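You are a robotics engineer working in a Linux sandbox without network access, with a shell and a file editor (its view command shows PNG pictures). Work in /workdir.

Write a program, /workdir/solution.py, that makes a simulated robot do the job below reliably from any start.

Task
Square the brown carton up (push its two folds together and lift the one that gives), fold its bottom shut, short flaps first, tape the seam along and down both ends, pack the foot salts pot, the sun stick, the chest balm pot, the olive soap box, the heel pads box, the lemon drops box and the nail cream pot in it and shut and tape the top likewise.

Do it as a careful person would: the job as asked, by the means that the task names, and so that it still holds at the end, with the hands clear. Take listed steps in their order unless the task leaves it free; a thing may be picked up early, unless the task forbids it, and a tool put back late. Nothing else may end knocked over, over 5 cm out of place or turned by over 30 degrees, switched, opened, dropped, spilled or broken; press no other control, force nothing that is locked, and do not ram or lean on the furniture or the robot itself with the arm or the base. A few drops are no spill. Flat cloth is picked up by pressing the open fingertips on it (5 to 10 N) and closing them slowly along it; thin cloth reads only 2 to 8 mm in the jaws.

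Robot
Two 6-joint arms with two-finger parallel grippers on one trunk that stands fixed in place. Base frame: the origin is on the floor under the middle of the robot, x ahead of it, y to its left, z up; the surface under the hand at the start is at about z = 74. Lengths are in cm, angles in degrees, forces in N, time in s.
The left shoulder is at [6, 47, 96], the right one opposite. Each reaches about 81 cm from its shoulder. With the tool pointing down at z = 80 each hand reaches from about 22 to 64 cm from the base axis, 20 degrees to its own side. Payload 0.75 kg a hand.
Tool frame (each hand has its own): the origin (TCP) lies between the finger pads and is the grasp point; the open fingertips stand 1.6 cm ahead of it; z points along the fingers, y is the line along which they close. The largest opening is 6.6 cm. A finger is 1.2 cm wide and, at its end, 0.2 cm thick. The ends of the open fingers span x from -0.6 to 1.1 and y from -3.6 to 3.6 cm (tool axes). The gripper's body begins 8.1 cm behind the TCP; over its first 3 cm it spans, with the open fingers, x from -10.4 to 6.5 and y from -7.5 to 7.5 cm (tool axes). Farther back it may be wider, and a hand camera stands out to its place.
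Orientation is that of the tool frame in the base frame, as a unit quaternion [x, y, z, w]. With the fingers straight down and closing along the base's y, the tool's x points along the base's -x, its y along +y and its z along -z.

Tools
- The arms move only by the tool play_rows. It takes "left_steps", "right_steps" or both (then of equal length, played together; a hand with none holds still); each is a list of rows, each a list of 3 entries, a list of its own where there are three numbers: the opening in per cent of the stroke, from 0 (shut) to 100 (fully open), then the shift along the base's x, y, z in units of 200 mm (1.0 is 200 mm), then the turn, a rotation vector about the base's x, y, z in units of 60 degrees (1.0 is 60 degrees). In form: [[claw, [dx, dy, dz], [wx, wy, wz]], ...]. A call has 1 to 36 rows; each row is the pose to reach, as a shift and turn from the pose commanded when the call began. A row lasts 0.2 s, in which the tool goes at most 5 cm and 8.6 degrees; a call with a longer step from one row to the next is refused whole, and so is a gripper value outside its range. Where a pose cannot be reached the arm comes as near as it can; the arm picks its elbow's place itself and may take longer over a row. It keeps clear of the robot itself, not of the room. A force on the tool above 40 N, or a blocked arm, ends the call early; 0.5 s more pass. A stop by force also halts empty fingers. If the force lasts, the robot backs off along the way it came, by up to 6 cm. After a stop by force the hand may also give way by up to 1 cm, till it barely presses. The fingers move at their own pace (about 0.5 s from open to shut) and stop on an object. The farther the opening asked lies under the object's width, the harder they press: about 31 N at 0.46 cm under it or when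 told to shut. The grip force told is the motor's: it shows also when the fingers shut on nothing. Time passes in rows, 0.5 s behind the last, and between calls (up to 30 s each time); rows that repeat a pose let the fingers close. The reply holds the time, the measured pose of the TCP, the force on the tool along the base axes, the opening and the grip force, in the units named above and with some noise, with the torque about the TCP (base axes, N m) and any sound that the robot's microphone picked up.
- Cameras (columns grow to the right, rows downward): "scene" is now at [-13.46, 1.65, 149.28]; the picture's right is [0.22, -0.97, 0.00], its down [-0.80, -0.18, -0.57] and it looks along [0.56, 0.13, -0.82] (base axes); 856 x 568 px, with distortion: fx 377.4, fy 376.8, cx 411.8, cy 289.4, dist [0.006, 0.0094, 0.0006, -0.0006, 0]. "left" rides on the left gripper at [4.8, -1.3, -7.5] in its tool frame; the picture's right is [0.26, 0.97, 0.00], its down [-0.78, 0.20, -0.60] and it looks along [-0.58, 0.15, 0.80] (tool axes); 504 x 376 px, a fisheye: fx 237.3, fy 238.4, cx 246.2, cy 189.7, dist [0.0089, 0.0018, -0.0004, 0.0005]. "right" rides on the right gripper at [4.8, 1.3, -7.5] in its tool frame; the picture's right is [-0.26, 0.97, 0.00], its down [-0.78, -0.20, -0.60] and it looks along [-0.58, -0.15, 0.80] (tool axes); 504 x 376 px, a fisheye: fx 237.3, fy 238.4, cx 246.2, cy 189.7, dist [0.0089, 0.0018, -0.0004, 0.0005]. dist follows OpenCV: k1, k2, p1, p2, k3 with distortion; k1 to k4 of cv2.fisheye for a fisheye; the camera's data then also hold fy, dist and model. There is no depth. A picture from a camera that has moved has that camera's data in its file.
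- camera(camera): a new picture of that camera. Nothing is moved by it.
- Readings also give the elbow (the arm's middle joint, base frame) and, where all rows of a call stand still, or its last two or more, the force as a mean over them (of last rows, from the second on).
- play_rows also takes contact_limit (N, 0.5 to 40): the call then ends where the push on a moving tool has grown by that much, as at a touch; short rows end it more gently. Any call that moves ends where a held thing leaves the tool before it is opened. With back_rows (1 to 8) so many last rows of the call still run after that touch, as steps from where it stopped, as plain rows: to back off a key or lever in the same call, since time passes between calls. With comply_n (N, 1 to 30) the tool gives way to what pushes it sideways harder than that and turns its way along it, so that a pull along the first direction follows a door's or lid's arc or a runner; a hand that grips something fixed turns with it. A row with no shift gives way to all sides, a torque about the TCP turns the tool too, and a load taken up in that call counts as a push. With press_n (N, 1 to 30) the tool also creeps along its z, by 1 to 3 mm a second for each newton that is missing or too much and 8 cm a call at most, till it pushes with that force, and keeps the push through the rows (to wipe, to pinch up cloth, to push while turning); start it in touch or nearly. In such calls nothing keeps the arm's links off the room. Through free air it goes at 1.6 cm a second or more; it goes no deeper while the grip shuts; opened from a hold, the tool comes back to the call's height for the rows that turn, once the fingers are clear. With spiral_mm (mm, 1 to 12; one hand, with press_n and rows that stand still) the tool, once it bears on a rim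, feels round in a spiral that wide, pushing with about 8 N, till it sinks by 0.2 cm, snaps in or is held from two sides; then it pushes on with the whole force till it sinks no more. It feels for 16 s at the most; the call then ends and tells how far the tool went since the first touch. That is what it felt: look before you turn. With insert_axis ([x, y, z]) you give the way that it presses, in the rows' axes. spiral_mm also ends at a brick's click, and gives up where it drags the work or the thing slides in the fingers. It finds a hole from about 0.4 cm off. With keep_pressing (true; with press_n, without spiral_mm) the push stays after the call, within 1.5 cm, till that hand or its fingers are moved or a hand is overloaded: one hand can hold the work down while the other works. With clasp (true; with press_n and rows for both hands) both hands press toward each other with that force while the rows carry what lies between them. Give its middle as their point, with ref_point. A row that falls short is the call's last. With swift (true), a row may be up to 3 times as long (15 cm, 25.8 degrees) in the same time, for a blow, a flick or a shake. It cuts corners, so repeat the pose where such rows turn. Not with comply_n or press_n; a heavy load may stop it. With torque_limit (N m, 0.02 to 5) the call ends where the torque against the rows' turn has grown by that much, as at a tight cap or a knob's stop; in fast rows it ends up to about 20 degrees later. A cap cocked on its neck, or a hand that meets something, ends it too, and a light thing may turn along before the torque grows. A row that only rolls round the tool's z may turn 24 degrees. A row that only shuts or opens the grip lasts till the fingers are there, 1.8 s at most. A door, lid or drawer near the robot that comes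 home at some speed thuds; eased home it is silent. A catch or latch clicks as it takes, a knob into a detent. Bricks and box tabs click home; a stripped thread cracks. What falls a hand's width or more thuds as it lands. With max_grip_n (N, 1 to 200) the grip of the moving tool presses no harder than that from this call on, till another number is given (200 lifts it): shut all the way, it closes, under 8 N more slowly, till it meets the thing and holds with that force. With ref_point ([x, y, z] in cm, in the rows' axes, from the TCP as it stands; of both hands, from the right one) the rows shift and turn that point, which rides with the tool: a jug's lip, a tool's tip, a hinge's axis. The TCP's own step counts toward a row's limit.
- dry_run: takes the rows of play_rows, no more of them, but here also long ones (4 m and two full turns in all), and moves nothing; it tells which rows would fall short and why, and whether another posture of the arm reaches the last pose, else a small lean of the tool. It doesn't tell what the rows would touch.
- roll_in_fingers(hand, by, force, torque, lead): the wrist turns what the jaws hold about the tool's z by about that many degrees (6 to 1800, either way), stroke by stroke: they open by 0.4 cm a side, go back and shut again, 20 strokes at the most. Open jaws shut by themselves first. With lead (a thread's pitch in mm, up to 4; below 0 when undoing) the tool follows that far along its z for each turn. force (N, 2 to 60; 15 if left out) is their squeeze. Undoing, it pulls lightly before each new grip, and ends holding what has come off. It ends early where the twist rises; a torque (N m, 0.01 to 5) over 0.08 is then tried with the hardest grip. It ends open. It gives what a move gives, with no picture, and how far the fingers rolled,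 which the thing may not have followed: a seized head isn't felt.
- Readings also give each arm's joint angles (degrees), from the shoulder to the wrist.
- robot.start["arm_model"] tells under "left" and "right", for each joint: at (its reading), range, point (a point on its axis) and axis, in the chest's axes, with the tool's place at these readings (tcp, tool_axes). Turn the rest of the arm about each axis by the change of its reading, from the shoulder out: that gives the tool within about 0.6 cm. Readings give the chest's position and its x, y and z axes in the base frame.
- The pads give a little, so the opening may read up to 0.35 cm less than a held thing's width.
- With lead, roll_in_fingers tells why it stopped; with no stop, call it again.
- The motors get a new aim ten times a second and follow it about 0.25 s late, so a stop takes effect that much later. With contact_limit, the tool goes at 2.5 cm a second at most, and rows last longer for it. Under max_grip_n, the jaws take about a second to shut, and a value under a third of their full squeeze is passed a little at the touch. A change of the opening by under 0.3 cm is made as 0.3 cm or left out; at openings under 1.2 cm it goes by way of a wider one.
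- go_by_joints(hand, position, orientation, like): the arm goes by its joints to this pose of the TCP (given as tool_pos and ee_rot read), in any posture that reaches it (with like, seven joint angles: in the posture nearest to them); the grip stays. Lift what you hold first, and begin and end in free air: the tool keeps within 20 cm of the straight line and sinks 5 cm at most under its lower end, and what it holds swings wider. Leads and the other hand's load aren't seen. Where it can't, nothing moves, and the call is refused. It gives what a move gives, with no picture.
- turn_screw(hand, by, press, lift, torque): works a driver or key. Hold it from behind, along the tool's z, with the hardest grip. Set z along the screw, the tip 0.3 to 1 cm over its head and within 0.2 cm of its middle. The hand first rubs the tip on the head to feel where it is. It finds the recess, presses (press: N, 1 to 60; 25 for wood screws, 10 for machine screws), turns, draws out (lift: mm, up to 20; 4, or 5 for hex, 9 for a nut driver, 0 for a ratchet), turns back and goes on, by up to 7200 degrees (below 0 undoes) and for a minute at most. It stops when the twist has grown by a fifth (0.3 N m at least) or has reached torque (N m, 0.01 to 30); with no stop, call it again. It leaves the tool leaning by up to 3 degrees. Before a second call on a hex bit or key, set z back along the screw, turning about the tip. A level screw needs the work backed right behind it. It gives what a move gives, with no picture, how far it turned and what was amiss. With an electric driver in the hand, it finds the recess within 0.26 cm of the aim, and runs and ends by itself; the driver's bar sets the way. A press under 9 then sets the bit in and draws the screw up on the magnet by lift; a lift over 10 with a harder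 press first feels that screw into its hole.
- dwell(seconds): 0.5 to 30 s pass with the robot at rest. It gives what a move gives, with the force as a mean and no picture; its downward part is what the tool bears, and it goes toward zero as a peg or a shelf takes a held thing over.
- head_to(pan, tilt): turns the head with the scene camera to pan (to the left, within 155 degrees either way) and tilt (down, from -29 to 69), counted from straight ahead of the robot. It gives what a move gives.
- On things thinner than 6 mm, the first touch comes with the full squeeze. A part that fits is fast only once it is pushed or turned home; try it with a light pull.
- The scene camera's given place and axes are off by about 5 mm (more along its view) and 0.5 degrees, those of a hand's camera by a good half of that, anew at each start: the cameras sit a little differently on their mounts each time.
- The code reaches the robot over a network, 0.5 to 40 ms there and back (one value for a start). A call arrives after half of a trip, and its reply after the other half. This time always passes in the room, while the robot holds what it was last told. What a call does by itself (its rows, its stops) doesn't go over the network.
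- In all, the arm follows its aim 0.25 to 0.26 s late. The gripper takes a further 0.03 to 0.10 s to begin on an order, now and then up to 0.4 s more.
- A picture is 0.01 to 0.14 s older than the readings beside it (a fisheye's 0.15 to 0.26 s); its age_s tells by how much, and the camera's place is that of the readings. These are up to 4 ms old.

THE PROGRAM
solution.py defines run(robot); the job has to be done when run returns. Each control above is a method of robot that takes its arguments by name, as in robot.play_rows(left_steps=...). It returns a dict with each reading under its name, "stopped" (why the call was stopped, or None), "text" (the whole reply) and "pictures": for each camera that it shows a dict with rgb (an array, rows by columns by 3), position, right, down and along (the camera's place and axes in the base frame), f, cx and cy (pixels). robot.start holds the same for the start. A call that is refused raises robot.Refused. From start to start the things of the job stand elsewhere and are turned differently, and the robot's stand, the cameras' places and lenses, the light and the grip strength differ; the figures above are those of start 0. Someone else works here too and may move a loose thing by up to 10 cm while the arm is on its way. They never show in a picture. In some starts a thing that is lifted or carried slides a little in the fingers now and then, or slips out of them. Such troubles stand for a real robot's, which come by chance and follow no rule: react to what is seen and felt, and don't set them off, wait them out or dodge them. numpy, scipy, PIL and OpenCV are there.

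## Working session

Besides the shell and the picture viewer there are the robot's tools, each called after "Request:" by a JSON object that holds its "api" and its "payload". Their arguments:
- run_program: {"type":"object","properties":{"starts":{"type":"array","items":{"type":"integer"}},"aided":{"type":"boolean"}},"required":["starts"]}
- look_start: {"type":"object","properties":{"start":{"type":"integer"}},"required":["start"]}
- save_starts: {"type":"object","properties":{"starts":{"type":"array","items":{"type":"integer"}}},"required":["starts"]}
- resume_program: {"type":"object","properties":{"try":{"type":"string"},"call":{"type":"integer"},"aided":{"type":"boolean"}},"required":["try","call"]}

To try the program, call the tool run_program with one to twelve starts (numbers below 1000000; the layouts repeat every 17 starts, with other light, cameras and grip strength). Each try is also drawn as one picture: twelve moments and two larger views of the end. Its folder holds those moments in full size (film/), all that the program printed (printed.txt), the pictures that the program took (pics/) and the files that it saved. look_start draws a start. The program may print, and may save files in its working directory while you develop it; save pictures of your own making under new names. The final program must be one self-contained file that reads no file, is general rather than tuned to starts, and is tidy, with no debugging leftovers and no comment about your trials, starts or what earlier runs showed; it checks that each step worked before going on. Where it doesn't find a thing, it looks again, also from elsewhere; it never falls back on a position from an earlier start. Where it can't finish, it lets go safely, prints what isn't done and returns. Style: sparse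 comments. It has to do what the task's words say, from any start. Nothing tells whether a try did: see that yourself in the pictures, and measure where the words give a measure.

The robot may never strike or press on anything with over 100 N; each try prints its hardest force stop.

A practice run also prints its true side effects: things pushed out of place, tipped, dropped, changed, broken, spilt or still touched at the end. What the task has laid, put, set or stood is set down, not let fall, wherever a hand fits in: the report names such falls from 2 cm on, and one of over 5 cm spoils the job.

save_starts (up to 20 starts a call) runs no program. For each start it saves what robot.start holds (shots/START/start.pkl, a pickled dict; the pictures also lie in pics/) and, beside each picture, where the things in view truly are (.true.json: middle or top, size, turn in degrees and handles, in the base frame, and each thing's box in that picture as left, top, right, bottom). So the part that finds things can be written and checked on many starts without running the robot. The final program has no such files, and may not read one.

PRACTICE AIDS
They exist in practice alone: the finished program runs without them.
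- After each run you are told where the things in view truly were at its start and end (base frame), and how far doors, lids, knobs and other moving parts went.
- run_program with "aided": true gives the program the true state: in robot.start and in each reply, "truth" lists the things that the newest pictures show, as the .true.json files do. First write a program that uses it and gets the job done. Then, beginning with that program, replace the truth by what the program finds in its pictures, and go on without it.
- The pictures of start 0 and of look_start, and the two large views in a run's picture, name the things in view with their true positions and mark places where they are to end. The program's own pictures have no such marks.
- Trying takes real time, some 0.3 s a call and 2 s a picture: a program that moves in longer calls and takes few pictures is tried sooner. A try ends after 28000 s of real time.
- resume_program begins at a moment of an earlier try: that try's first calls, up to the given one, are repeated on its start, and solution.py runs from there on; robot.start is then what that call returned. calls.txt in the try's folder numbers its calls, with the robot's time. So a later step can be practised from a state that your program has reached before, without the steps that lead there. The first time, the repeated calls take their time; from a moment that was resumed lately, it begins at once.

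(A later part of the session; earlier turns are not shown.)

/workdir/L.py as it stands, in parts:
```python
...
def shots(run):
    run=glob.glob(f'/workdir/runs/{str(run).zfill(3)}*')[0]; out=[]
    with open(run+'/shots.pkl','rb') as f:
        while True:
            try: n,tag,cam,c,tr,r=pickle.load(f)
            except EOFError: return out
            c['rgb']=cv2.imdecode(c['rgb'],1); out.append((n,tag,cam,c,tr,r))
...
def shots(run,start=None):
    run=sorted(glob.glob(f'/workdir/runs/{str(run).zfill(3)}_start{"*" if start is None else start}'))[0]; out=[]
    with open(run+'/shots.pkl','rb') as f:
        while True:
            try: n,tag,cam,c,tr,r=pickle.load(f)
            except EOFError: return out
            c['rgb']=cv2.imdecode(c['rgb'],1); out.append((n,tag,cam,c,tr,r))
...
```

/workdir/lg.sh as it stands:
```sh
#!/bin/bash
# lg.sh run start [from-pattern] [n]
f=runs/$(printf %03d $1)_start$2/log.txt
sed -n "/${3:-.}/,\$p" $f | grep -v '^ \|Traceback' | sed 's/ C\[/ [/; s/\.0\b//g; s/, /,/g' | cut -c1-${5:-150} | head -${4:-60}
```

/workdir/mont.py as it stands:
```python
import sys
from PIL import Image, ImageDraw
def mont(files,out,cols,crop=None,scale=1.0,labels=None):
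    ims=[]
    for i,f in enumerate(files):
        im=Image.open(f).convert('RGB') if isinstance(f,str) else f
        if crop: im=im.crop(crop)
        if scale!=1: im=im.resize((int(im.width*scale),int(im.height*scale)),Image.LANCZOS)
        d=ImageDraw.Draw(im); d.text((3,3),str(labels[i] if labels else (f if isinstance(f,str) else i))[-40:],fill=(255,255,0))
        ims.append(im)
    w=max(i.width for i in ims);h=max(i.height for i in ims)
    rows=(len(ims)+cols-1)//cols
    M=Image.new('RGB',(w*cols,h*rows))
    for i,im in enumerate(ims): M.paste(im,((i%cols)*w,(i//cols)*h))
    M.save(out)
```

Request:
{"api": "run_program", "payload": {"starts": [1,2,3,4,5,6], "aided": true}}

```text
start 1: the program ran to its end; ended at 1559 s after 1017 calls; force stops 0; side effects: none; picture: runs/102_start1/film.png
truly, at the start (base frame, cm): foot salts pot middle [54.0, 7.9, 78.6], turned 25.0 degrees; brown carton inside top [33.0, 6.0, 82.7], turned -90.0 degrees; sun stick middle [52.0, -22.6, 78.8], turned -163.0 degrees; chest balm pot middle [62.3, 28.5, 76.1], turned -100.0 degrees; olive soap box middle [37.2, 33.1, 78.6], turned 13.0 degrees; heel pads box middle [65.8, -28.4, 77.5], turned 111.0 degrees; lemon drops box middle [29.6, -23.6, 77.9], turned 28.0 degrees; nail cream pot middle [40.5, 25.3, 77.4], turned 8.0 degrees; brown carton back bottom flap middle [28.6, -9.0, 76.0], turned to 0.0 degrees (shut 90.0, open 0.0); brown carton back wall middle [37.5, -9.0, 76.0], turned to 178.0 degrees (shut 90.0, open 0.0); brown carton left bottom flap middle [29.0, 9.5, 75.7], turned to 0.0 degrees (shut 90.0, open 0.0); brown carton left wall middle [37.5, 9.5, 75.7], turned to 2.0 degrees (shut 90.0, open 0.0); brown carton front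 bottom flap middle [28.6, 6.0, 75.1], turned to 0.0 degrees (shut 90.0, open 0.0); packing board middle [37.5, -1.5, 74.4], turned -90.0 degrees; brown carton back top flap middle [46.4, -9.0, 76.0], turned to 0.0 degrees (shut 90.0, open 0.0); brown carton left top flap middle [46.0, 9.5, 75.7], turned to 0.0 degrees (shut 90.0, open 0.0)
truly, at the end (base frame, cm): brown carton middle [47.4, -6.1, 80.1], turned -45.0 degrees; red tape gun middle [38.2, -41.0, 77.8], turned -1.0 degrees; brown carton back top flap middle [39.6, -14.7, 85.2], turned to 90.3 degrees (shut 90.0, open 0.0); brown carton right top flap middle [47.3, -17.0, 84.8], turned to 90.0 degrees (shut 90.0, open 0.0); brown carton back wall middle [36.9, -17.4, 80.1], turned to 92.1 degrees (shut 90.0, open 0.0); brown carton front top flap middle [44.7, -8.8, 85.2], turned to 90.3 degrees (shut 90.0, open 0.0); brown carton left top flap middle [37.1, -6.4, 84.8], turned to 90.0 degrees (shut 90.0, open 0.0)
truly, parts that move: brown carton back bottom flap turns from 90 (shut) to 0 (open) degrees: 0 at the start, -19.3 to 90.4 on the way, 90.1 at the end; brown carton back wall turns from 90 (shut) to 0 (open) degrees: 178 at the start, 45 to 178 on the way, 92.1 at the end; brown carton left bottom flap turns from 90 (shut) to 0 (open) degrees: 0 at the start, 0 to 111.5 on the way, 89.8 at the end; brown carton left wall turns from 90 (shut) to 0 (open) degrees: 2 at the start, 2 to 96.2 on the way, 87.9 at the end; brown carton front bottom flap turns from 90 (shut) to 0 (open) degrees: 0 at the start, -21.4 to 90.3 on the way, 90 at the end; brown carton back top flap turns from 90 (shut) to 0 (open) degrees: 0 at the start, -99.2 to 90.3 on the way, 90.3 at the end; brown carton left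 top flap turns from 90 (shut) to 0 (open) degrees: 0 at the start, 0 to 101.7 on the way, 90 at the end; brown carton front top flap turns from 90 (shut) to 0 (open) degrees: 0 at the start, -96.4 to 90.3 on the way, 90.3 at the end
SHORT 367 right hand row 1 (row 1: the arm would meet the other arm; short by 1.7 cm and 2.0 degrees)
stage 9 call 1017 cpu 61

start 2: the program ran to its end; ended at 1397 s after 897 calls; force stops 0; side effects: none; picture: runs/102_start2/film.png
truly, at the start (base frame, cm): foot salts pot middle [58.5, 2.2, 77.9], turned 83.0 degrees; brown carton inside top [33.0, 1.0, 82.7], turned -90.0 degrees; sun stick middle [53.9, -34.2, 78.8], turned -14.0 degrees; chest balm pot middle [51.5, 26.4, 77.0], turned 97.0 degrees; olive soap box middle [30.3, 26.1, 78.6], turned 143.0 degrees; heel pads box middle [57.8, -24.8, 77.2], turned -108.0 degrees; lemon drops box middle [27.2, -32.7, 77.9], turned -98.0 degrees; nail cream pot middle [37.4, 28.8, 77.4], turned -21.0 degrees; brown carton back wall middle [37.5, -14.0, 76.0], turned to 178.0 degrees (shut 90.0, open 0.0); brown carton back bottom flap middle [28.6, -14.0, 76.0], turned to 0.0 degrees (shut 90.0, open 0.0); packing board middle [37.5, -6.5, 74.4], turned -90.0 degrees; brown carton back top flap middle [46.4, -14.0, 76.0], turned to 0.0 degrees (shut 90.0, open 0.0); brown carton front bottom flap middle [28.6, 1.0, 75.1], turned to 0.0 degrees (shut 90.0, open 0.0); brown carton left wall middle [37.5, 4.5, 75.7], turned to 2.0 degrees (shut 90.0, open 0.0); brown carton left bottom flap middle [29.0, 4.5, 75.7], turned to 0.0 degrees (shut 90.0, open 0.0); brown carton front top flap middle [46.4, 1.0, 75.1], turned to 0.0 degrees (shut 90.0, open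 0.0)
truly, at the end (base frame, cm): brown carton middle [49.0, -7.1, 80.1], turned -49.0 degrees; red tape gun middle [38.3, -45.8, 77.8], turned 0.0 degrees; brown carton back top flap middle [40.4, -14.8, 85.2], turned to 90.3 degrees (shut 90.0, open 0.0); brown carton back wall middle [37.5, -17.3, 80.1], turned to 90.7 degrees (shut 90.0, open 0.0); brown carton front top flap middle [46.1, -9.6, 85.2], turned to 90.3 degrees (shut 90.0, open 0.0); brown carton left top flap middle [38.4, -6.6, 84.8], turned to 90.0 degrees (shut 90.0, open 0.0)
truly, parts that move: brown carton back wall turns from 90 (shut) to 0 (open) degrees: 178 at the start, 45 to 178 on the way, 90.7 at the end; brown carton back bottom flap turns from 90 (shut) to 0 (open) degrees: 0 at the start, -8.5 to 90.3 on the way, 90.1 at the end; brown carton back top flap turns from 90 (shut) to 0 (open) degrees: 0 at the start, -99.3 to 90.3 on the way, 90.3 at the end; brown carton front bottom flap turns from 90 (shut) to 0 (open) degrees: 0 at the start, -2.6 to 90.3 on the way, 90 at the end; brown carton left wall turns from 90 (shut) to 0 (open) degrees: 2 at the start, 2 to 96.7 on the way, 89.3 at the end; brown carton left bottom flap turns from 90 (shut) to 0 (open) degrees: 0 at the start, 0 to 111.5 on the way, 89.8 at the end; brown carton front top flap turns from 90 (shut) to 0 (open) degrees: 0 at the start, -98.2 to 90.3 on the way, 90.3 at the end; brown carton left top flap turns from 90 (shut) to 0 (open) degrees: 0 at the start, 0 to 101.7 on the way, 90 at the end
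stage 9 call 897 cpu 54

start 3: the program ran to its end; ended at 1883 s after 1220 calls; force stops 2, the hardest at 40 N; side effects: none; picture: runs/102_start3/film.png
truly, at the start (base frame, cm): foot salts pot middle [63.8, 16.5, 77.7], turned -75.0 degrees; brown carton inside top [36.1, 1.3, 82.7], turned -88.0 degrees; sun stick middle [45.9, -31.3, 78.8], turned -70.0 degrees; chest balm pot middle [45.6, 22.1, 77.0], turned -33.0 degrees; olive soap box middle [37.2, 29.0, 78.6], turned -160.0 degrees; heel pads box middle [58.2, -21.8, 78.4], turned 118.0 degrees; lemon drops box middle [31.8, -27.7, 77.9], turned 34.0 degrees; nail cream pot middle [31.4, 22.3, 77.4], turned 12.0 degrees; brown carton back bottom flap middle [32.2, -13.8, 76.0], turned to 0.0 degrees (shut 90.0, open 0.0); brown carton back wall middle [41.1, -13.5, 76.0], turned to 178.0 degrees (shut 90.0, open 0.0); packing board middle [40.8, -6.1, 74.4], turned -88.0 degrees; brown carton front bottom flap middle [31.7, 1.2, 75.1], turned to 0.0 degrees (shut 90.0, open 0.0); brown carton back top flap middle [50.0, -13.3, 76.0], turned to 0.0 degrees (shut 90.0, open 0.0); brown carton left bottom flap middle [32.0, 4.7, 75.7], turned to 0.0 degrees (shut 90.0, open 0.0); brown carton left wall middle [40.5, 4.9, 75.7], turned to 2.0 degrees (shut 90.0, open 0.0); brown carton front top flap middle [49.5, 1.7, 75.1], turned to 0.0 degrees (shut 90.0, open 0.0)
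truly, at the end (base frame, cm): brown carton middle [47.8, -8.2, 80.1], turned -48.0 degrees; red tape gun middle [43.1, -45.2, 77.8], turned 0.0 degrees; brown carton back top flap middle [39.6, -16.3, 85.2], turned to 90.3 degrees (shut 90.0, open 0.0); brown carton back wall middle [36.8, -18.9, 80.1], turned to 92.1 degrees (shut 90.0, open 0.0); brown carton front top flap middle [45.0, -10.7, 85.2], turned to 90.3 degrees (shut 90.0, open 0.0); brown carton left top flap middle [37.4, -8.0, 84.8], turned to 90.0 degrees (shut 90.0, open 0.0)
truly, parts that move: brown carton back bottom flap turns from 90 (shut) to 0 (open) degrees: 0 at the start, -34.8 to 90.3 on the way, 90 at the end; brown carton back wall turns from 90 (shut) to 0 (open) degrees: 178 at the start, 45 to 178 on the way, 92.1 at the end; brown carton front bottom flap turns from 90 (shut) to 0 (open) degrees: 0 at the start, -35.5 to 90.3 on the way, 90 at the end; brown carton back top flap turns from 90 (shut) to 0 (open) degrees: 0 at the start, -101.3 to 90.3 on the way, 90.3 at the end; brown carton left bottom flap turns from 90 (shut) to 0 (open) degrees: 0 at the start, 0 to 112.1 on the way, 89.7 at the end; brown carton left wall turns from 90 (shut) to 0 (open) degrees: 2 at the start, 2 to 96.8 on the way, 87.9 at the end; brown carton front top flap turns from 90 (shut) to 0 (open) degrees: 0 at the start, -94.2 to 90.3 on the way, 90.3 at the end; brown carton left top flap turns from 90 (shut) to 0 (open) degrees: 0 at the start, 0 to 101.8 on the way, 90 at the end
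Once more: the sun stick is not where it was.
Once more: the sun stick is not where it was.
STOP 507 stopped in row 8 (left hand): the arm was blocked (hand on the other arm); the commanded p
STOP 509 stopped in row 6 (left hand): the force on the tool passed its limit at 40 N (the readings
Once more: the hand missed the chest balm pot.
STOP 1010 stopped in row 10 (left hand): the force on the tool passed its limit at 40 N (the reading
stage 9 call 1220 cpu 80

start 4: the program ran to its end; ended at 1512 s after 987 calls; force stops 1, the hardest at 40 N; side effects: none; picture: runs/102_start4/film.png
truly, at the start (base frame, cm): foot salts pot middle [58.7, -1.2, 78.6], turned -24.0 degrees; brown carton inside top [38.0, 6.0, 82.7], turned -90.0 degrees; sun stick middle [62.8, -23.2, 77.9], turned 92.0 degrees; chest balm pot middle [60.6, 33.2, 76.8], turned -178.0 degrees; olive soap box middle [33.7, 31.1, 78.6], turned 66.0 degrees; heel pads box middle [56.9, -26.5, 78.4], turned 78.0 degrees; lemon drops box middle [42.3, -29.1, 77.9], turned 69.0 degrees; nail cream pot middle [37.9, 22.3, 77.4], turned -175.0 degrees; brown carton back bottom flap middle [33.6, -9.0, 76.0], turned to 0.0 degrees (shut 90.0, open 0.0); brown carton back wall middle [42.5, -9.0, 76.0], turned to 178.0 degrees (shut 90.0, open 0.0); packing board middle [42.5, -1.5, 74.4], turned -90.0 degrees; brown carton back top flap middle [51.4, -9.0, 76.0], turned to 0.0 degrees (shut 90.0, open 0.0); brown carton front bottom flap middle [33.6, 6.0, 75.1], turned to 0.0 degrees (shut 90.0, open 0.0); brown carton left bottom flap middle [34.0, 9.5, 75.7], turned to 0.0 degrees (shut 90.0, open 0.0); brown carton left wall middle [42.5, 9.5, 75.7], turned to 2.0 degrees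 (shut 90.0, open 0.0); brown carton front top flap middle [51.4, 6.0, 75.1], turned to 0.0 degrees (shut 90.0, open 0.0)
truly, at the end (base frame, cm): brown carton middle [49.0, -7.7, 80.1], turned -46.0 degrees; red tape gun middle [43.0, -40.5, 77.8], turned -2.0 degrees; brown carton back top flap middle [40.7, -15.7, 85.2], turned to 90.3 degrees (shut 90.0, open 0.0); brown carton back wall middle [37.9, -18.4, 80.1], turned to 90.4 degrees (shut 90.0, open 0.0); brown carton front top flap middle [46.2, -10.3, 85.2], turned to 90.3 degrees (shut 90.0, open 0.0); brown carton left top flap middle [38.4, -7.7, 84.8], turned to 90.0 degrees (shut 90.0, open 0.0)
truly, parts that move: brown carton back bottom flap turns from 90 (shut) to 0 (open) degrees: 0 at the start, -1.3 to 90.3 on the way, 90 at the end; brown carton back wall turns from 90 (shut) to 0 (open) degrees: 178 at the start, 45 to 178 on the way, 90.4 at the end; brown carton back top flap turns from 90 (shut) to 0 (open) degrees: 0 at the start, -100.6 to 90.3 on the way, 90.3 at the end; brown carton front bottom flap turns from 90 (shut) to 0 (open) degrees: 0 at the start, -2.2 to 90.3 on the way, 90 at the end; brown carton left bottom flap turns from 90 (shut) to 0 (open) degrees: 0 at the start, 0 to 112 on the way, 89.7 at the end; brown carton left wall turns from 90 (shut) to 0 (open) degrees: 2 at the start, 2 to 95.3 on the way, 89.6 at the end; brown carton front top flap turns from 90 (shut) to 0 (open) degrees: 0 at the start, -91.7 to 90.3 on the way, 90.3 at the end; brown carton left top flap turns from 90 (shut) to 0 (open) degrees: 0 at the start, 0 to 101.8 on the way, 90 at the end
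STOP 503 stopped in row 1 (right hand): the held thing left the tool; the commanded pose is now the
Once more: the chest balm pot slipped.
Once more: the right arm finds no way to [ 31. -41. 108.].
Once more: the right arm finds no way to [ 31. -41. 108.].
Once more: the right arm finds no way to [ 31. -41. 108.].
Once more: the right arm finds no way to [ 31. -41. 108.].
Once more: the chest balm pot could not be packed.
STOP 864 stopped in row 10 (left hand): the force on the tool passed its limit at 40 N (the reading
stage 9 call 986 cpu 72

start 5: the program ran to its end; ended at 1496 s after 989 calls; force stops 3, the hardest at 56 N; side effects: none; picture: runs/102_start5/film.png
truly, at the start (base frame, cm): brown carton middle [41.3, 10.5, 75.1], turned -89.0 degrees; foot salts pot middle [55.7, 35.1, 78.6], turned -176.0 degrees; brown carton inside top [36.8, 10.4, 82.7], turned -89.0 degrees; sun stick middle [57.9, -1.1, 78.8], turned 156.0 degrees; chest balm pot middle [57.7, 21.5, 77.0], turned 74.0 degrees; olive soap box middle [32.0, 35.4, 78.6], turned -146.0 degrees; heel pads box middle [51.1, -19.1, 78.4], turned -47.0 degrees; lemon drops box middle [41.5, -21.5, 77.9], turned 69.0 degrees; nail cream pot middle [43.6, 31.5, 77.4], turned 128.0 degrees; brown carton back bottom flap middle [32.7, -4.6, 76.0], turned to 0.0 degrees (shut 90.0, open 0.0); brown carton back wall middle [41.6, -4.5, 76.0], turned to 178.0 degrees (shut 90.0, open 0.0); packing board middle [41.5, 3.0, 74.4], turned -89.0 degrees; brown carton back top flap middle [50.5, -4.3, 76.0], turned to 0.0 degrees (shut 90.0, open 0.0); brown carton front bottom flap middle [32.4, 10.3, 75.1], turned to 0.0 degrees (shut 90.0, open 0.0); brown carton left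 bottom flap middle [32.7, 13.9, 75.7], turned to 0.0 degrees (shut 90.0, open 0.0); brown carton left wall middle [41.2, 14.0, 75.7], turned to 2.0 degrees (shut 90.0, open 0.0)
truly, at the end (base frame, cm): brown carton middle [46.8, -6.2, 80.1], turned -44.0 degrees; red tape gun middle [43.4, -36.0, 77.8], turned 0.0 degrees; brown carton back top flap middle [38.9, -14.7, 85.2], turned to 90.3 degrees (shut 90.0, open 0.0); brown carton back wall middle [36.3, -17.4, 80.1], turned to 90.9 degrees (shut 90.0, open 0.0); brown carton right top flap middle [46.8, -17.0, 84.8], turned to 90.0 degrees (shut 90.0, open 0.0); brown carton front top flap middle [44.2, -9.0, 85.2], turned to 90.3 degrees (shut 90.0, open 0.0); brown carton left top flap middle [36.3, -6.6, 84.8], turned to 90.0 degrees (shut 90.0, open 0.0)
truly, parts that move: brown carton back bottom flap turns from 90 (shut) to 0 (open) degrees: 0 at the start, -8.2 to 90.3 on the way, 90.1 at the end; brown carton back wall turns from 90 (shut) to 0 (open) degrees: 178 at the start, 45 to 178 on the way, 90.9 at the end; brown carton back top flap turns from 90 (shut) to 0 (open) degrees: 0 at the start, -100.2 to 90.3 on the way, 90.3 at the end; brown carton front bottom flap turns from 90 (shut) to 0 (open) degrees: 0 at the start, -2.2 to 90.3 on the way, 90 at the end; brown carton left bottom flap turns from 90 (shut) to 0 (open) degrees: 0 at the start, 0 to 111.7 on the way, 89.8 at the end; brown carton left wall turns from 90 (shut) to 0 (open) degrees: 2 at the start, 2 to 95.6 on the way, 89.1 at the end; brown carton left top flap turns from 90 (shut) to 0 (open) degrees: 0 at the start, 0 to 101.7 on the way, 90 at the end; brown carton front top flap turns from 90 (shut) to 0 (open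) degrees: 0 at the start, -94.4 to 90.3 on the way, 90.3 at the end
STOP 234 stopped in row 3 (left hand): the force on the tool changed by as much as was asked; the c
Once more: the olive soap box met something on its way down.
STOP 263 stopped in row 3 (left hand): the force on the tool passed its limit at 40 N (the readings
STOP 264 stopped in row 8 (left hand): the force on the tool passed its limit at 42 N (the readings
STOP 294 stopped in row 9 (right hand): the force on the tool passed its limit at 56 N (the reading
SHORT 425 left hand  row 1 (row 1: the arm would meet the other arm; short by 0.8 cm and 1.0 degrees)
SHORT 425 right hand row 1 (row 1: the arm would meet the other arm; short by 2.3 cm and 3.0 degrees)
STOP 428 stopped in row 4 (left hand): the arm was blocked (hand on the other arm); the commanded p
STOP 451 stopped in row 10 (left hand): the arm was blocked (hand on the other arm); the commanded 
STOP 799 stopped in row 1 (left hand): the arm was blocked (hand on something outside); the command
stage 9 call 989 cpu 65

start 6: the program ran to its end; ended at 1720 s after 1163 calls; force stops 0; side effects: none; picture: runs/102_start6/film.png
truly, at the start (base frame, cm): brown carton middle [41.5, 7.2, 75.1], turned -89.0 degrees; foot salts pot middle [55.7, 22.8, 78.6], turned -135.0 degrees; brown carton inside top [37.0, 7.1, 82.7], turned -89.0 degrees; sun stick middle [65.7, -12.4, 75.7], turned 92.0 degrees; chest balm pot middle [57.7, 14.1, 77.0], turned -12.0 degrees; olive soap box middle [43.5, 30.0, 78.6], turned 65.0 degrees; heel pads box middle [46.1, -26.4, 78.4], turned -89.0 degrees; lemon drops box middle [39.4, -24.2, 77.9], turned 48.0 degrees; nail cream pot middle [30.6, 22.7, 77.4], turned -53.0 degrees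; brown carton back bottom flap middle [32.9, -8.0, 76.0], turned to 0.0 degrees (shut 90.0, open 0.0); brown carton back wall middle [41.8, -7.8, 76.0], turned to 178.0 degrees (shut 90.0, open 0.0); brown carton front bottom flap middle [32.6, 7.0, 75.1], turned to 0.0 degrees (shut 90.0, open 0.0); packing board middle [41.6, -0.3, 74.4], turned -89.0 degrees; brown carton left bottom flap middle [32.9, 10.6, 75.7], turned to 0.0 degrees (shut 90.0, open 0.0); brown carton left wall middle [41.4, 10.7, 75.7], turned to 2.0 degrees (shut 90.0, open 0.0); brown carton left top flap middle [49.9, 10.9, 75.7], turned to 0.0 degrees (shut 90.0, open 0.0)
truly, at the end (base frame, cm): brown carton middle [47.9, -5.4, 80.1], turned -44.0 degrees; red tape gun middle [43.9, -39.1, 77.8], turned 0.0 degrees; brown carton back top flap middle [40.0, -13.8, 85.2], turned to 90.3 degrees (shut 90.0, open 0.0); brown carton back wall middle [37.3, -16.5, 80.1], turned to 90.4 degrees (shut 90.0, open 0.0); brown carton right top flap middle [47.9, -16.1, 84.8], turned to 90.0 degrees (shut 90.0, open 0.0); brown carton front top flap middle [45.3, -8.2, 85.2], turned to 90.3 degrees (shut 90.0, open 0.0); brown carton left top flap middle [37.3, -5.9, 84.8], turned to 90.0 degrees (shut 90.0, open 0.0)
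truly, parts that move: brown carton back bottom flap turns from 90 (shut) to 0 (open) degrees: 0 at the start, -1.8 to 90.3 on the way, 90.1 at the end; brown carton back wall turns from 90 (shut) to 0 (open) degrees: 178 at the start, 45 to 178 on the way, 90.4 at the end; brown carton front bottom flap turns from 90 (shut) to 0 (open) degrees: 0 at the start, -2.1 to 90.3 on the way, 90 at the end; brown carton left bottom flap turns from 90 (shut) to 0 (open) degrees: 0 at the start, 0 to 111.7 on the way, 89.8 at the end; brown carton left wall turns from 90 (shut) to 0 (open) degrees: 2 at the start, 2 to 96.3 on the way, 89.6 at the end; brown carton left top flap turns from 90 (shut) to 0 (open) degrees: 0 at the start, 0 to 101.7 on the way, 90 at the end; brown carton back top flap turns from 90 (shut) to 0 (open) degrees: 0 at the start, -95.8 to 90.3 on the way, 90.3 at the end; brown carton front top flap turns from 90 (shut) to 0 (open) degrees: 0 at the start, -91.3 to 90.3 on the way, 90.3 at the end
Once more: the heel pads box is not to be found.
Once more: the heel pads box is not to be found.
Once more: the heel pads box is not to be found.
Once more: the heel pads box is not to be found.
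STOP 429 stopped in row 31 (right hand): the force on the tool changed by as much as was asked; the
Once more: the right arm was stopped on its way.
Once more: the heel pads box is not where it was.
STOP 844 stopped in row 3 (right hand): the held thing left the tool; the commanded pose is now the
Once more: the lemon drops box slipped.
Once more: the heel pads box is not where it was.
STOP 992 stopped in row 3 (right hand): the held thing left the tool; the commanded pose is now the
Once more: the olive soap box slipped.
stage 9 call 1159 cpu 72
```

```bash
cd /workdir; ls runs/102_start1 runs/102_start1/film; for s in 1 2 3 4 5 6; do echo "--- $s"; grep -n '^\[\|^\[\]' runs/102_start$s/log.txt | cut -c1-100; grep -c seen runs/102_start$s/log.txt; grep clasped runs/102_start$s/log.txt; done
```

```text
runs/102_start1:
calls.txt
ck_c1006.pkl
ck_c115.pkl
ck_c140.pkl
ck_c161.pkl
ck_c180.pkl
ck_c201.pkl
ck_c229.pkl
ck_c245.pkl
ck_c263.pkl
ck_c285.pkl
ck_c307.pkl
ck_c323.pkl
ck_c362.pkl
ck_c381.pkl
ck_c397.pkl
ck_c479.pkl
ck_c512.pkl
ck_c528.pkl
ck_c546.pkl
ck_c589.pkl
ck_c632.pkl
ck_c653.pkl
ck_c676.pkl
ck_c719.pkl
ck_c76.pkl
ck_c761.pkl
ck_c782.pkl
ck_c800.pkl
ck_c882.pkl
ck_c944.pkl
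ck_c96.pkl
ck_s1.pkl
ck_s2.pkl
ck_s3.pkl
ck_s4.pkl
ck_s5.pkl
ck_s6.pkl
ck_s7.pkl
ck_s8.pkl
ck_s9.pkl
film
film.png
forces.pkl
log.txt
pics
printed.txt
shots.pkl
solution.py

runs/102_start1/film:
00_0s.png
01_632s.png
02_1049s.png
03_1232s.png
04_1292s.png
05_1368s.png
06_1397s.png
07_1435s.png
08_1478s.png
09_1502s.png
10_1543s.png
11_1559s.png
--- 1
88:[True] [1 1 1 1 1 1 1 1 1 1 1 1 1]
166:[True] [1 1 1 1 1 1 1 1 1 1 1 0 1]
183:[True, True] [1 1 1 1 1 1 1 1 1 1 1 0 1]
200:[True, True, True] [1 1 1 1 1 1 1 1 1 1 1 1 1]
50
clasped -0.6329096176569387
--- 2
71:[True] [1 1 1 1 1 1 1 1 1 1 1 1 1]
150:[True] [1 1 1 1 1 1 1 1 1 1 0 0 1]
168:[True, True] [1 1 1 1 1 1 1 1 1 1 1 1 1]
43
clasped -0.12260025085829795
--- 3
78:[False] [0 0 0 0 0 0 0 0 0 0 0 0 0]
120:[True] [1 1 1 1 1 1 1 1 1 1 1 1 1]
221:[True] [1 1 1 1 1 1 1 1 1 0 0 0 1]
238:[True, True] [1 1 1 1 1 1 1 1 1 1 1 1 1]
58
clasped -0.4685512810939123
clasped -0.5343725747483141
clasped 0.037641513341945654
--- 4
68:[True] [1 1 1 1 1 1 1 1 1 1 1 1 1]
188:[True] [1 1 1 1 1 1 1 1 1 1 1 1 1]
48
clasped -0.2701822207203044
clasped -0.2009732285352932
clasped -0.2430401819615149
clasped -0.2717264343064407
--- 5
105:[True] [1 1 1 1 1 1 1 1 1 1 1 1 1]
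186:[True] [1 1 1 1 1 1 1 1 1 1 1 1 1]
50
clasped -0.35281840336129733
--- 6
99:[True] [1 1 1 1 1 1 1 1 1 1 1 1 1]
189:[True] [1 1 1 1 1 1 1 1 1 1 1 1 1]
46
clasped -0.1305350500970519
```

View /workdir/runs/102_start5/film.png

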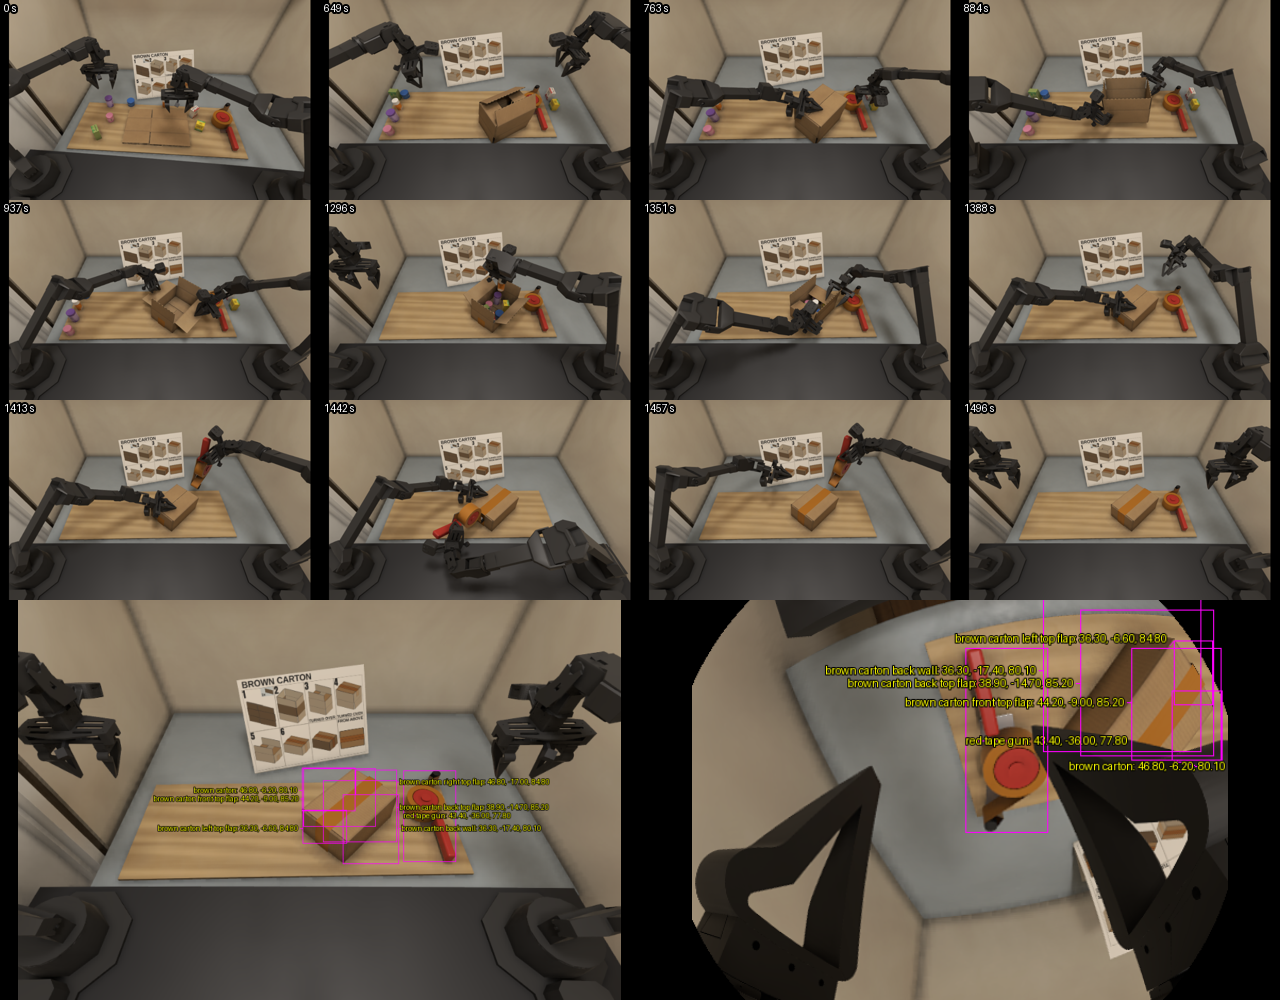

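```bash
cd /workdir; ./lg.sh 102 1 '^== folding and taping its top' 48 170; echo; ./lg.sh 102 2 '^== folding and taping its top' 28 170 | tail -16;  echo; ./lg.sh 102 3 '^== folding and taping its top' 45 170
```

```text
== folding and taping its top
790 in l(0.2,0.2,0.7)o0 r(-0.1,-0,-0.1)o0 a=87 bb=90 bt=-50 fb=90 ft=-49 lt=0 rt=-0 [46.3,-5.5,80.1] y-43 t90
792 bent l(1.3,0.8,0.8)o0 r(-0.2,-0.2,-0.2)o0 a=87 bb=90 bt=14 ft=12 lt=0 rt=-0 [46.8,-5.1,80.1] y-44 t90
800 seen (41.7,-11.5,45.8,0,-7,2,-5.1,-1.1) 110 | a=87 bb=90 bt=-6 ft=-6 lt=0 rt=-0 [46.8,-5.1,80.1] y-44 t90
810 arc l(0.7,-0.1,1.6)o6.6 r(-0.6,1.3,0.9)o6.5 a=87 bt=-6 fb=90 lt=102 rb=90 rt=104 [46.8,-5.1,80.1] y-44 t90
812 roll l(1.1,0.4,0.2)o4.1 r(-1.1,2,0.1)o4 a=87 bt=60 fb=90 ft=-6 lt=99 rb=90 rt=98 [46.8,-5.3,80.1] y-44 t90
814 left out l(0.1,-0,0.4)o6.6 r(-1.1,1.9,0.1)o4 a=87 bt=60 fb=90 ft=-6 lt=86 rb=90 rt=98 [46.8,-5.3,80.1] y-44 t90
820 seen (41.8,-11.8,45.2,0,-8.5,85,71.7,96.3) 64 | a=87 bt=60 fb=90 ft=-6 lt=86 rb=90 rt=98 [46.9,-5.4,80.1] y-45 t90
826 across l(0.2,-0.2,1.7)o0 r(-1,1.7,0.1)o4 a=88 bt=60 fb=90 ft=60 lt=89 rb=90 rt=98 [47,-5.6,80.1] y-44 t90
828 right out l(0.3,-0.3,1.6)o0 r(-0,-0,-0.1)o6.6 a=88 bt=61 fb=90 ft=60 lt=89 rb=90 rt=89 [47,-5.7,80.1] y-44 t90
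830 down l(-1,-0.5,-0.1)o0 r(-0,-0,0)o6.6 a=88 bt=90 fb=90 ft=90 lt=90 rb=90 rt=90 [47.3,-6,80.1] y-45 t90
834 seen (42.2,-12.4,44.7,0,90,90,90,90) 67 | a=88 bt=90 fb=90 ft=90 lt=90 rb=90 rt=90 [47.3,-6,80.1] y-45 t90
gapes -0.22470390615255087
gun [ 38.25 -41.53  -2.44] [ 37.84 -41.71  -2.52]
846 ready read(-0.1,-17.9,1.1) true(-0.6,-18.1,-0) lean8 side-1 droop39 box(0.5,0.6) bt=90 ft=90 lt=90
hold [-0.88 -0.02 -0.55] [0.   0.34 0.06]
steepest 68
849 (-14.5,-4.2,15) read(0.2,-14.3,-4.4) true(0.4,-14.2,-4.7) lean14 side0 droop40 box(0.5,0.6) bt=90 ft=90 lt=90
852 (-11.8,-3,15,9) read(-0.2,-10.3,-3.5) true(0.3,-12.8,-3.7) lean19 side0 droop41 box(0.5,0.6) bt=90 ft=90 lt=90 rip
854 (-12.5,1,15,3) read(-0.1,-11.2,0.6) true(0.4,-12.7,0.2) lean17 side1 droop41 box(0.5,0.6) bt=90 ft=90 lt=90 rip
856 (-3,1.8,30,3,8) read(-0.6,-2.4,1.5) true(-0,-4.5,1.8) lean36 side1 droop41 box(0.5,0.6) bt=90 ft=90 lt=90 rip rip rip
860 (15,-2.2,68) read(-0.6,14.9,-2) true(-0.4,14.4,-2.5) lean68 side0 droop42 box(0.5,0.6) bt=90 ft=90 lt=90 rip rip rip rip
862 (12.2,-2.8,68,-9,3) read(-0.9,12.3,-2.8) true(-0.9,12.5,-4.2) lean65 side0 droop41 box(0.5,0.6) bt=90 ft=90 lt=90 snap rip
864 (14,np.float64(-2.7891738952530574),38) read(-1.3,13.9,-3) true(0.2,14.8,-4.2) lean34 side4 droop46 box(0.5,0.6) bt=90 ft=90 lt=90 snap rip snap rip snap
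866 (17,7,25) read(-1.2,17.2,6.2) true(0.5,18.5,5.4) lean21 side4 droop46 box(0.5,0.6) bt=90 ft=90 lt=90
869 (-18,1,8) read(0.3,-17.6,1.6) true(2.3,-16.6,1.1) lean5 side7 droop45 box(0.5,0.5) bt=90 ft=90 lt=90
882 seen (42.2,-12.3,44.6,0,90,90,90,90) 85 | a=88 bt=90 ft=90 lt=90 rb=90 rt=90 [47.4,-6,80.1] y-45 t90
[True] [1 1 1 1 1 1 1 1 1 1 1 0 1]
897 seen (42.2,-12.4,44.8,0,90,90,90,90) 59 | a=88 bt=90 ft=90 lt=90 rt=90 [47.4,-6,80.1] y-45 t90
gapes -0.985328590465864
gun [ 38.25 -41.53  -2.44] [ 37.94 -41.63  -3.  ]
909 ready read(-0.1,-17.9,1) true(-1.1,-18.1,-0.2) lean7 side-1 droop39 box(0.5,0.6) bt=90 ft=90 lt=90
hold [-0.85 -0.02 -0.49] [ 0.    0.37 -0.15]
steepest 68
912 (-14.5,-4.2,15) read(0,-14.5,-4.5) true(0.2,-14.5,-4.9) lean15 side-1 droop39 box(0.4,0.6) bt=90 ft=90 lt=90
915 (-11.8,-3,15,9) read(-0.2,-10.4,-3.4) true(0.1,-12.6,-3.8) lean18 side1 droop41 box(0.5,0.6) bt=90 ft=90 lt=90 rip
917 (-12.5,1,15,3) read(-0.1,-11.4,0.7) true(0.2,-12.6,0.2) lean16 side0 droop41 box(0.5,0.6) bt=90 ft=90 lt=90 rip
919 (-3,1.8,30,3,8) read(-0.5,-2.6,1.6) true(-0,-4.4,1.8) lean35 side0 droop42 box(0.5,0.6) bt=90 ft=90 lt=90 rip rip rip
923 (15,-2.2,68) read(-0.2,14.8,-1.8) true(0.4,14.1,-2.2) lean68 side2 droop43 box(0.4,0.6) bt=90 ft=90 lt=90 rip rip rip rip
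925 (12.2,-2.8,68,-9,3) read(-0.6,12.4,-2.6) true(-0.1,12.6,-4.1) lean64 side1 droop42 box(0.4,0.6) bt=90 ft=90 lt=90 snap rip
927 (14,np.float64(-2.5679702122053243),38) read(-0.9,13.9,-2.5) true(0.7,14.9,-3.7) lean34 side2 droop44 box(0.5,0.6) bt=90 ft=90 lt=90 snap
929 (17,7,25) read(-0.9,16.9,6.4) true(1.1,17.9,5.7) lean22 side3 droop45 box(0.5,0.6) bt=90 ft=90 lt=90
932 (-18,1,8) read(0.5,-18,1.6) true(2.5,-17.2,0.9) lean5 side6 droop45 box(0.5,0.6) bt=90 ft=90 lt=90
944 seen (42.3,-12.4,44.4,0,90,90,90,90) 83 | a=88 bt=90 ft=90 lt=90 rt=90 [47.4,-6.1,80.1] y-45 t90
[True,True] [1 1 1 1 1 1 1 1 1 1 1 0 1]
960 seen (42.3,-12.5,44.7,0,90,90,90,90) 59 | a=88 bt=90 ft=90 lt=90 rt=90 [47.4,-6.1,80.1] y-45 t90
gapes 0.14234061140670662
gun [ 38.25 -41.53  -2.44] [ 37.94 -41.69  -3.55]

gapes -0.6261168988970749
gun [ 38.85 -45.55  -0.46] [ 39.58 -45.98  -1.3 ]
785 ready read(0,-17.7,1.4) true(-0.1,-17.9,0.3) lean8 side-1 droop39 box(0.5,-0.1) bt=90 ft=90 lt=90
hold [-1.23  0.09  0.45] [ 0.    0.89 -0.14]
steepest 68
789 (-14.5,-4.2,15) read(-0.2,-14.6,-4.8) true(-0.5,-14.5,-4.8) lean15 side-0 droop39 box(0.5,-0.1) bt=90 ft=90 lt=90
792 (-11.8,-3,15,9) read(-0.1,-10.2,-3.2) true(-0.1,-12.9,-3) lean21 side0 droop40 box(0.5,-0.1) bt=90 ft=90 lt=90 rip
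794 (-12.5,1,15,3) read(0.1,-11.3,1.3) true(0,-11.9,1.1) lean16 side1 droop40 box(0.5,-0.1) bt=90 ft=90 lt=90 rip
796 (-3,1.8,30,3,8) read(0.4,-2.2,1.9) true(-0,-2.9,1.8) lean31 side1 droop39 box(0.5,-0.1) bt=90 ft=90 lt=90 rip rip
800 (15,-2.2,68) read(0.8,15.5,-1) true(-1.1,15.3,-1.1) lean68 side4 droop39 box(1,-0.6) bt=90 ft=90 lt=90 rip rip rip
802 (12.2,-2.8,68,-9,3) read(0.7,12.2,-1.6) true(-1.3,12.6,-2.4) lean66 side3 droop38 box(1,-0.6) bt=90 ft=90 lt=90 snap rip
804 (12.2,-3,68,-9,5) read(0.5,12.2,-2.7) true(-1.3,12.6,-3.6) lean65 side2 droop38 box(1,-0.6) bt=90 ft=90 lt=90
806 (14,np.float64(-2.728336778077079),38) read(0.3,14.2,-1.9) true(-2.3,16.1,-3.2) lean33 side1 droop37 box(1,-0.7) bt=90 ft=90 lt=90 snap
808 (17,7,25) read(0.3,17,7.2) true(-2.4,18.7,6.4) lean21 side-0 droop37 box(1,-0.7) bt=90 ft=90 lt=90
811 (-18,1,8) read(-0.1,-17.9,1.4) true(-0.2,-16.8,1.2) lean7 side0 droop39 box(1,-0.7) bt=90 ft=90 lt=90
822 seen (42.9,-12.1,41,0,90,90,90,90) 89 | a=89 bt=90 ft=90 lt=90 rt=90 [49,-7.1,80.1] y-49 t90

== folding and taping its top
972 in l(-0,0.1,0.1)o0 r(-0.2,-0,0.2)o0 a=88 bb=90 bt=-51 fb=90 ft=-48 lt=-0 rt=-1 [46.4,-6.2,80.1] y-45 t90
974 bent l(1.2,1.1,-0.2)o0 r(-0.2,0.1,0.3)o0 a=88 bt=12 fb=90 ft=13 lt=-0 rt=-1 [47,-5.6,80.1] y-45 t90
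982 seen (41.7,-11,46.1,0,-5.7,2.2,-7.3,-2.6) 106 | a=88 bb=90 bt=-8 ft=-5 lt=-0 rt=-1 [47,-5.6,80.1] y-45 t90
991 arc l(0.8,0.1,1.4)o6.6 r(-0.6,1.5,0.8)o6.6 a=88 bt=-8 fb=90 lt=102 rb=90 rt=105 [47,-5.6,80.1] y-45 t90
993 roll l(1,0.4,0)o4 r(-1.1,2.1,-0.1)o4 a=88 bt=63 fb=90 ft=-5 lt=100 rb=90 rt=98 [47,-5.8,80.1] y-46 t90
995 left out l(0.2,0,-0)o6.6 r(-1.1,2.1,-0)o4 a=87 bt=63 fb=90 ft=-5 lt=87 rb=90 rt=98 [47,-5.9,80.1] y-46 t90
1001 seen (41.8,-11.2,45.4,0,-6.2,82.8,60.5,97.2) 71 | a=87 bt=63 fb=90 ft=-5 lt=87 rb=90 rt=98 [47.1,-6,80.1] y-46 t90
1007 across l(-0.1,-0.3,1.8)o0 r(-1,1.9,0)o4 a=88 bt=63 fb=90 ft=58 lt=89 rt=98 [47.2,-6.2,80.1] y-46 t90
1009 right out l(-0.1,-0.3,1.8)o0 r(0.2,0.1,-0.3)o6.6 a=88 bt=58 fb=90 ft=58 lt=89 rt=89 [47.2,-6.2,80.1] y-46 t90
STOP 1010 stopped in row 10 (left hand): the force on the tool passed its limit at 40 N (the readings are from after the stop); the commanded pose is now the me
1011 down l(0,0,0)o0.2 r(0,0,0)o6.6 a=88 bt=73 fb=90 ft=72 lt=89 rt=89 [47.8,-6.8,80.1] y-48 t90
1020 seen (42.4,-12.1,41.7,0,28.1,85.4,25.1,89.5) 98 | a=88 bt=24 fb=90 ft=26 lt=88 rb=90 rt=88 [48.2,-7.1,80.1] y-49 t90
1028 in l(-2.2,-1.5,0.8)o0 r(1.8,0.2,2)o0 a=88 bt=29 ft=50 lt=89 rb=90 rt=88 [48.6,-6.4,80.2] y-50 t90
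1030 bent l(-2.7,-2.6,2.8)o0 r(-2.3,2.3,-0.1)o0 a=88 bb=90 bt=-31 ft=-33 lt=57 rb=90 rt=58 [45.8,-9,80.1] y-65 t90
1038 seen (38.9,-12.3,25.7,0,-4.5,51.2,-6.6,59.8) 99 | a=88 bb=90 bt=-6 ft=-6 lb=90 lt=57 rb=90 rt=58 [45.8,-9,80.1] y-65 t90
clasped 0.037641513341945654
1047 clasp l(0.3,0,0.7)o6.6 r(0.1,0,-0.1)o6.6 a=88 bt=-6 ft=-6 lb=90 lt=57 rt=58 [45.9,-9.1,80.1] y-64 t90
1049 rolled l(0,-0.1,-0.4)o6.6 r(0,0.1,-0.2)o6.6 a=88 ft=-5 lb=90 lt=57 rb=90 rt=58 [46.9,-7.1,80.3] y-47 t87
1051 down l(-0,-0.4,1.1)o6.6 r(0.3,-0.2,0.3)o6.6 a=88 ft=-5 lb=90 lt=57 rb=90 rt=58 [47,-7.1,80.1] y-46 t90
1053 free l(-0.1,-0.1,-0.3)o6.6 r(-0.2,0.2,-0.3)o6.6 a=88 bt=-6 ft=-5 lt=57 rb=90 rt=58 [47,-7.1,80.1] y-47 t90
1060 seen (41.5,-12.4,44.1,0,-5.9,48.8,-7.5,59) 100 | a=88 bt=-6 ft=-5 lb=90 lt=57 rb=90 rt=58 [47,-7.1,80.1] y-47 t90
1070 arc l(0.6,-0.2,1.3)o6.6 r(-0.5,1.4,0.9)o6.6 a=88 bt=-6 ft=-5 lt=102 rb=90 rt=105 [47,-7.1,80.1] y-47 t90
1072 roll l(0.8,0.5,0.1)o4.1 r(-1.1,1.8,-0)o4.1 a=88 bt=61 ft=-5 lt=100 rb=90 rt=99 [47,-7.3,80.1] y-47 t90
1074 left out l(-0.1,0.1,-0)o6.6 r(-1.2,1.8,-0)o4.1 a=88 bt=61 ft=-5 lt=87 rb=90 rt=99 [47,-7.3,80.1] y-47 t90
1080 seen (41.5,-12.5,43.7,0,-5.8,83,58.7,98.4) 74 | a=88 bt=61 ft=-5 lt=87 rb=90 rt=99 [47,-7.4,80.1] y-47 t90
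1085 across l(0.3,-0.1,1.4)o0 r(-1,1.7,-0.1)o4.1 a=88 bt=61 ft=60 lt=89 rt=99 [47.1,-7.5,80.1] y-47 t90
1087 right out l(0.2,-0.1,1.4)o0 r(-0,0.1,-0.2)o6.6 a=88 bt=61 ft=61 lt=89 rt=89 [47.1,-7.5,80.1] y-47 t90
1089 down l(-0.5,-0.1,-0.4)o0 r(-0,0.1,0)o6.6 a=88 bt=90 ft=90 lt=90 rt=90 [47.8,-8.2,80.1] y-48 t90
1093 seen (42.1,-13.5,42.6,0,90,90,90,90) 62 | a=88 bt=90 ft=90 lt=90 rt=90 [47.8,-8.2,80.1] y-48 t90
gapes -0.7301717130154748
gun [ 43.43 -44.81   0.82] [ 43.24 -44.96   0.37]
1106 ready read(-0.1,-17.6,0.6) true(-1.1,-17.5,-0.6) lean7 side-3 droop37 box(0,-0.1) bt=90 ft=90 lt=90
hold [-1.05  0.    0.02] [-0.    2.74  0.03]
steepest 68
1111 (-14.5,-4.2,15) read(0.4,-14.4,-3.9) true(0.2,-14.2,-4.3) lean15 side0 droop37 box(0,-0.1) bt=90 ft=90 lt=90
1114 (-11.8,-3,15,9) read(-0.2,-10.2,-3.6) true(-0.1,-12.8,-3.8) lean19 side0 droop38 box(0,-0.1) bt=90 ft=90 lt=90 rip snap rip snap rip
1116 (-12.5,1,15,3) read(-0.1,-11.4,0.6) true(0.2,-12.7,0.3) lean17 side1 droop38 box(0,-0.1) bt=90 ft=90 lt=90 rip
1118 (-3,1.8,30,3,8) read(-0.9,-2.6,1.3) true(-0.6,-4.8,1.7) lean37 side1 droop39 box(0.1,-0.1) bt=90 ft=90 lt=90 rip rip rip
1122 (15,-2.2,68) read(-1,14.9,-1.9) true(-0.8,14.3,-2.3) lean69 side1 droop39 box(0,-0.1) bt=90 ft=90 lt=90 rip rip rip
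1124 (12.2,-2.8,68,-9,3) read(-1,12.2,-2.8) true(-1.1,12.5,-4.5) lean65 side0 droop39 box(0,-0.1) bt=90 ft=90 lt=90 snap rip
1126 (14,np.float64(-2.7532064561169562),38) read(-1.7,14,-3) true(-0.8,14.5,-4.2) lean36 side2 droop41 box(0.1,-0.2) bt=90 ft=90 lt=90 snap rip snap
1128 (17,7,25) read(-1.4,16.9,6) true(-0.3,17.7,5) lean23 side3 droop42 box(0.1,-0.2) bt=90 ft=90 lt=90
1131 (-18,1,8) read(0.6,-18.1,1.7) true(1.9,-17.3,1.1) lean6 side6 droop42 box(0.1,-0.2) bt=90 ft=90 lt=90
1143 seen (42.3,-13.5,42.3,0,90,90,90,90) 90 | a=88 bt=90 ft=90 lt=90 rt=90 [47.9,-8.2,80.1] y-48 t90
```

```bash
cd /workdir; cat > c43.py <<'EOF'
from L import *
import sys
ims=[];lab=[]
for st,ns in ((1,(882,944,1006)),(2,(822,)),(3,(1143,)),(4,(None,))):
    S=shots(102,st)
    for n in ns:
        c=[s for s in S if s[2]=='left' and (n is None or s[0]>n)]
        s=c[0] if n else c[-1]
        ims.append(Image.fromarray(s[3]['rgb'])); lab.append(f'{st}:{s[0]}')
mont(ims,'v/a.png',3,labels=lab)
EOF
OMP_NUM_THREADS=1 python c43.py
```

```text
(no output)
```

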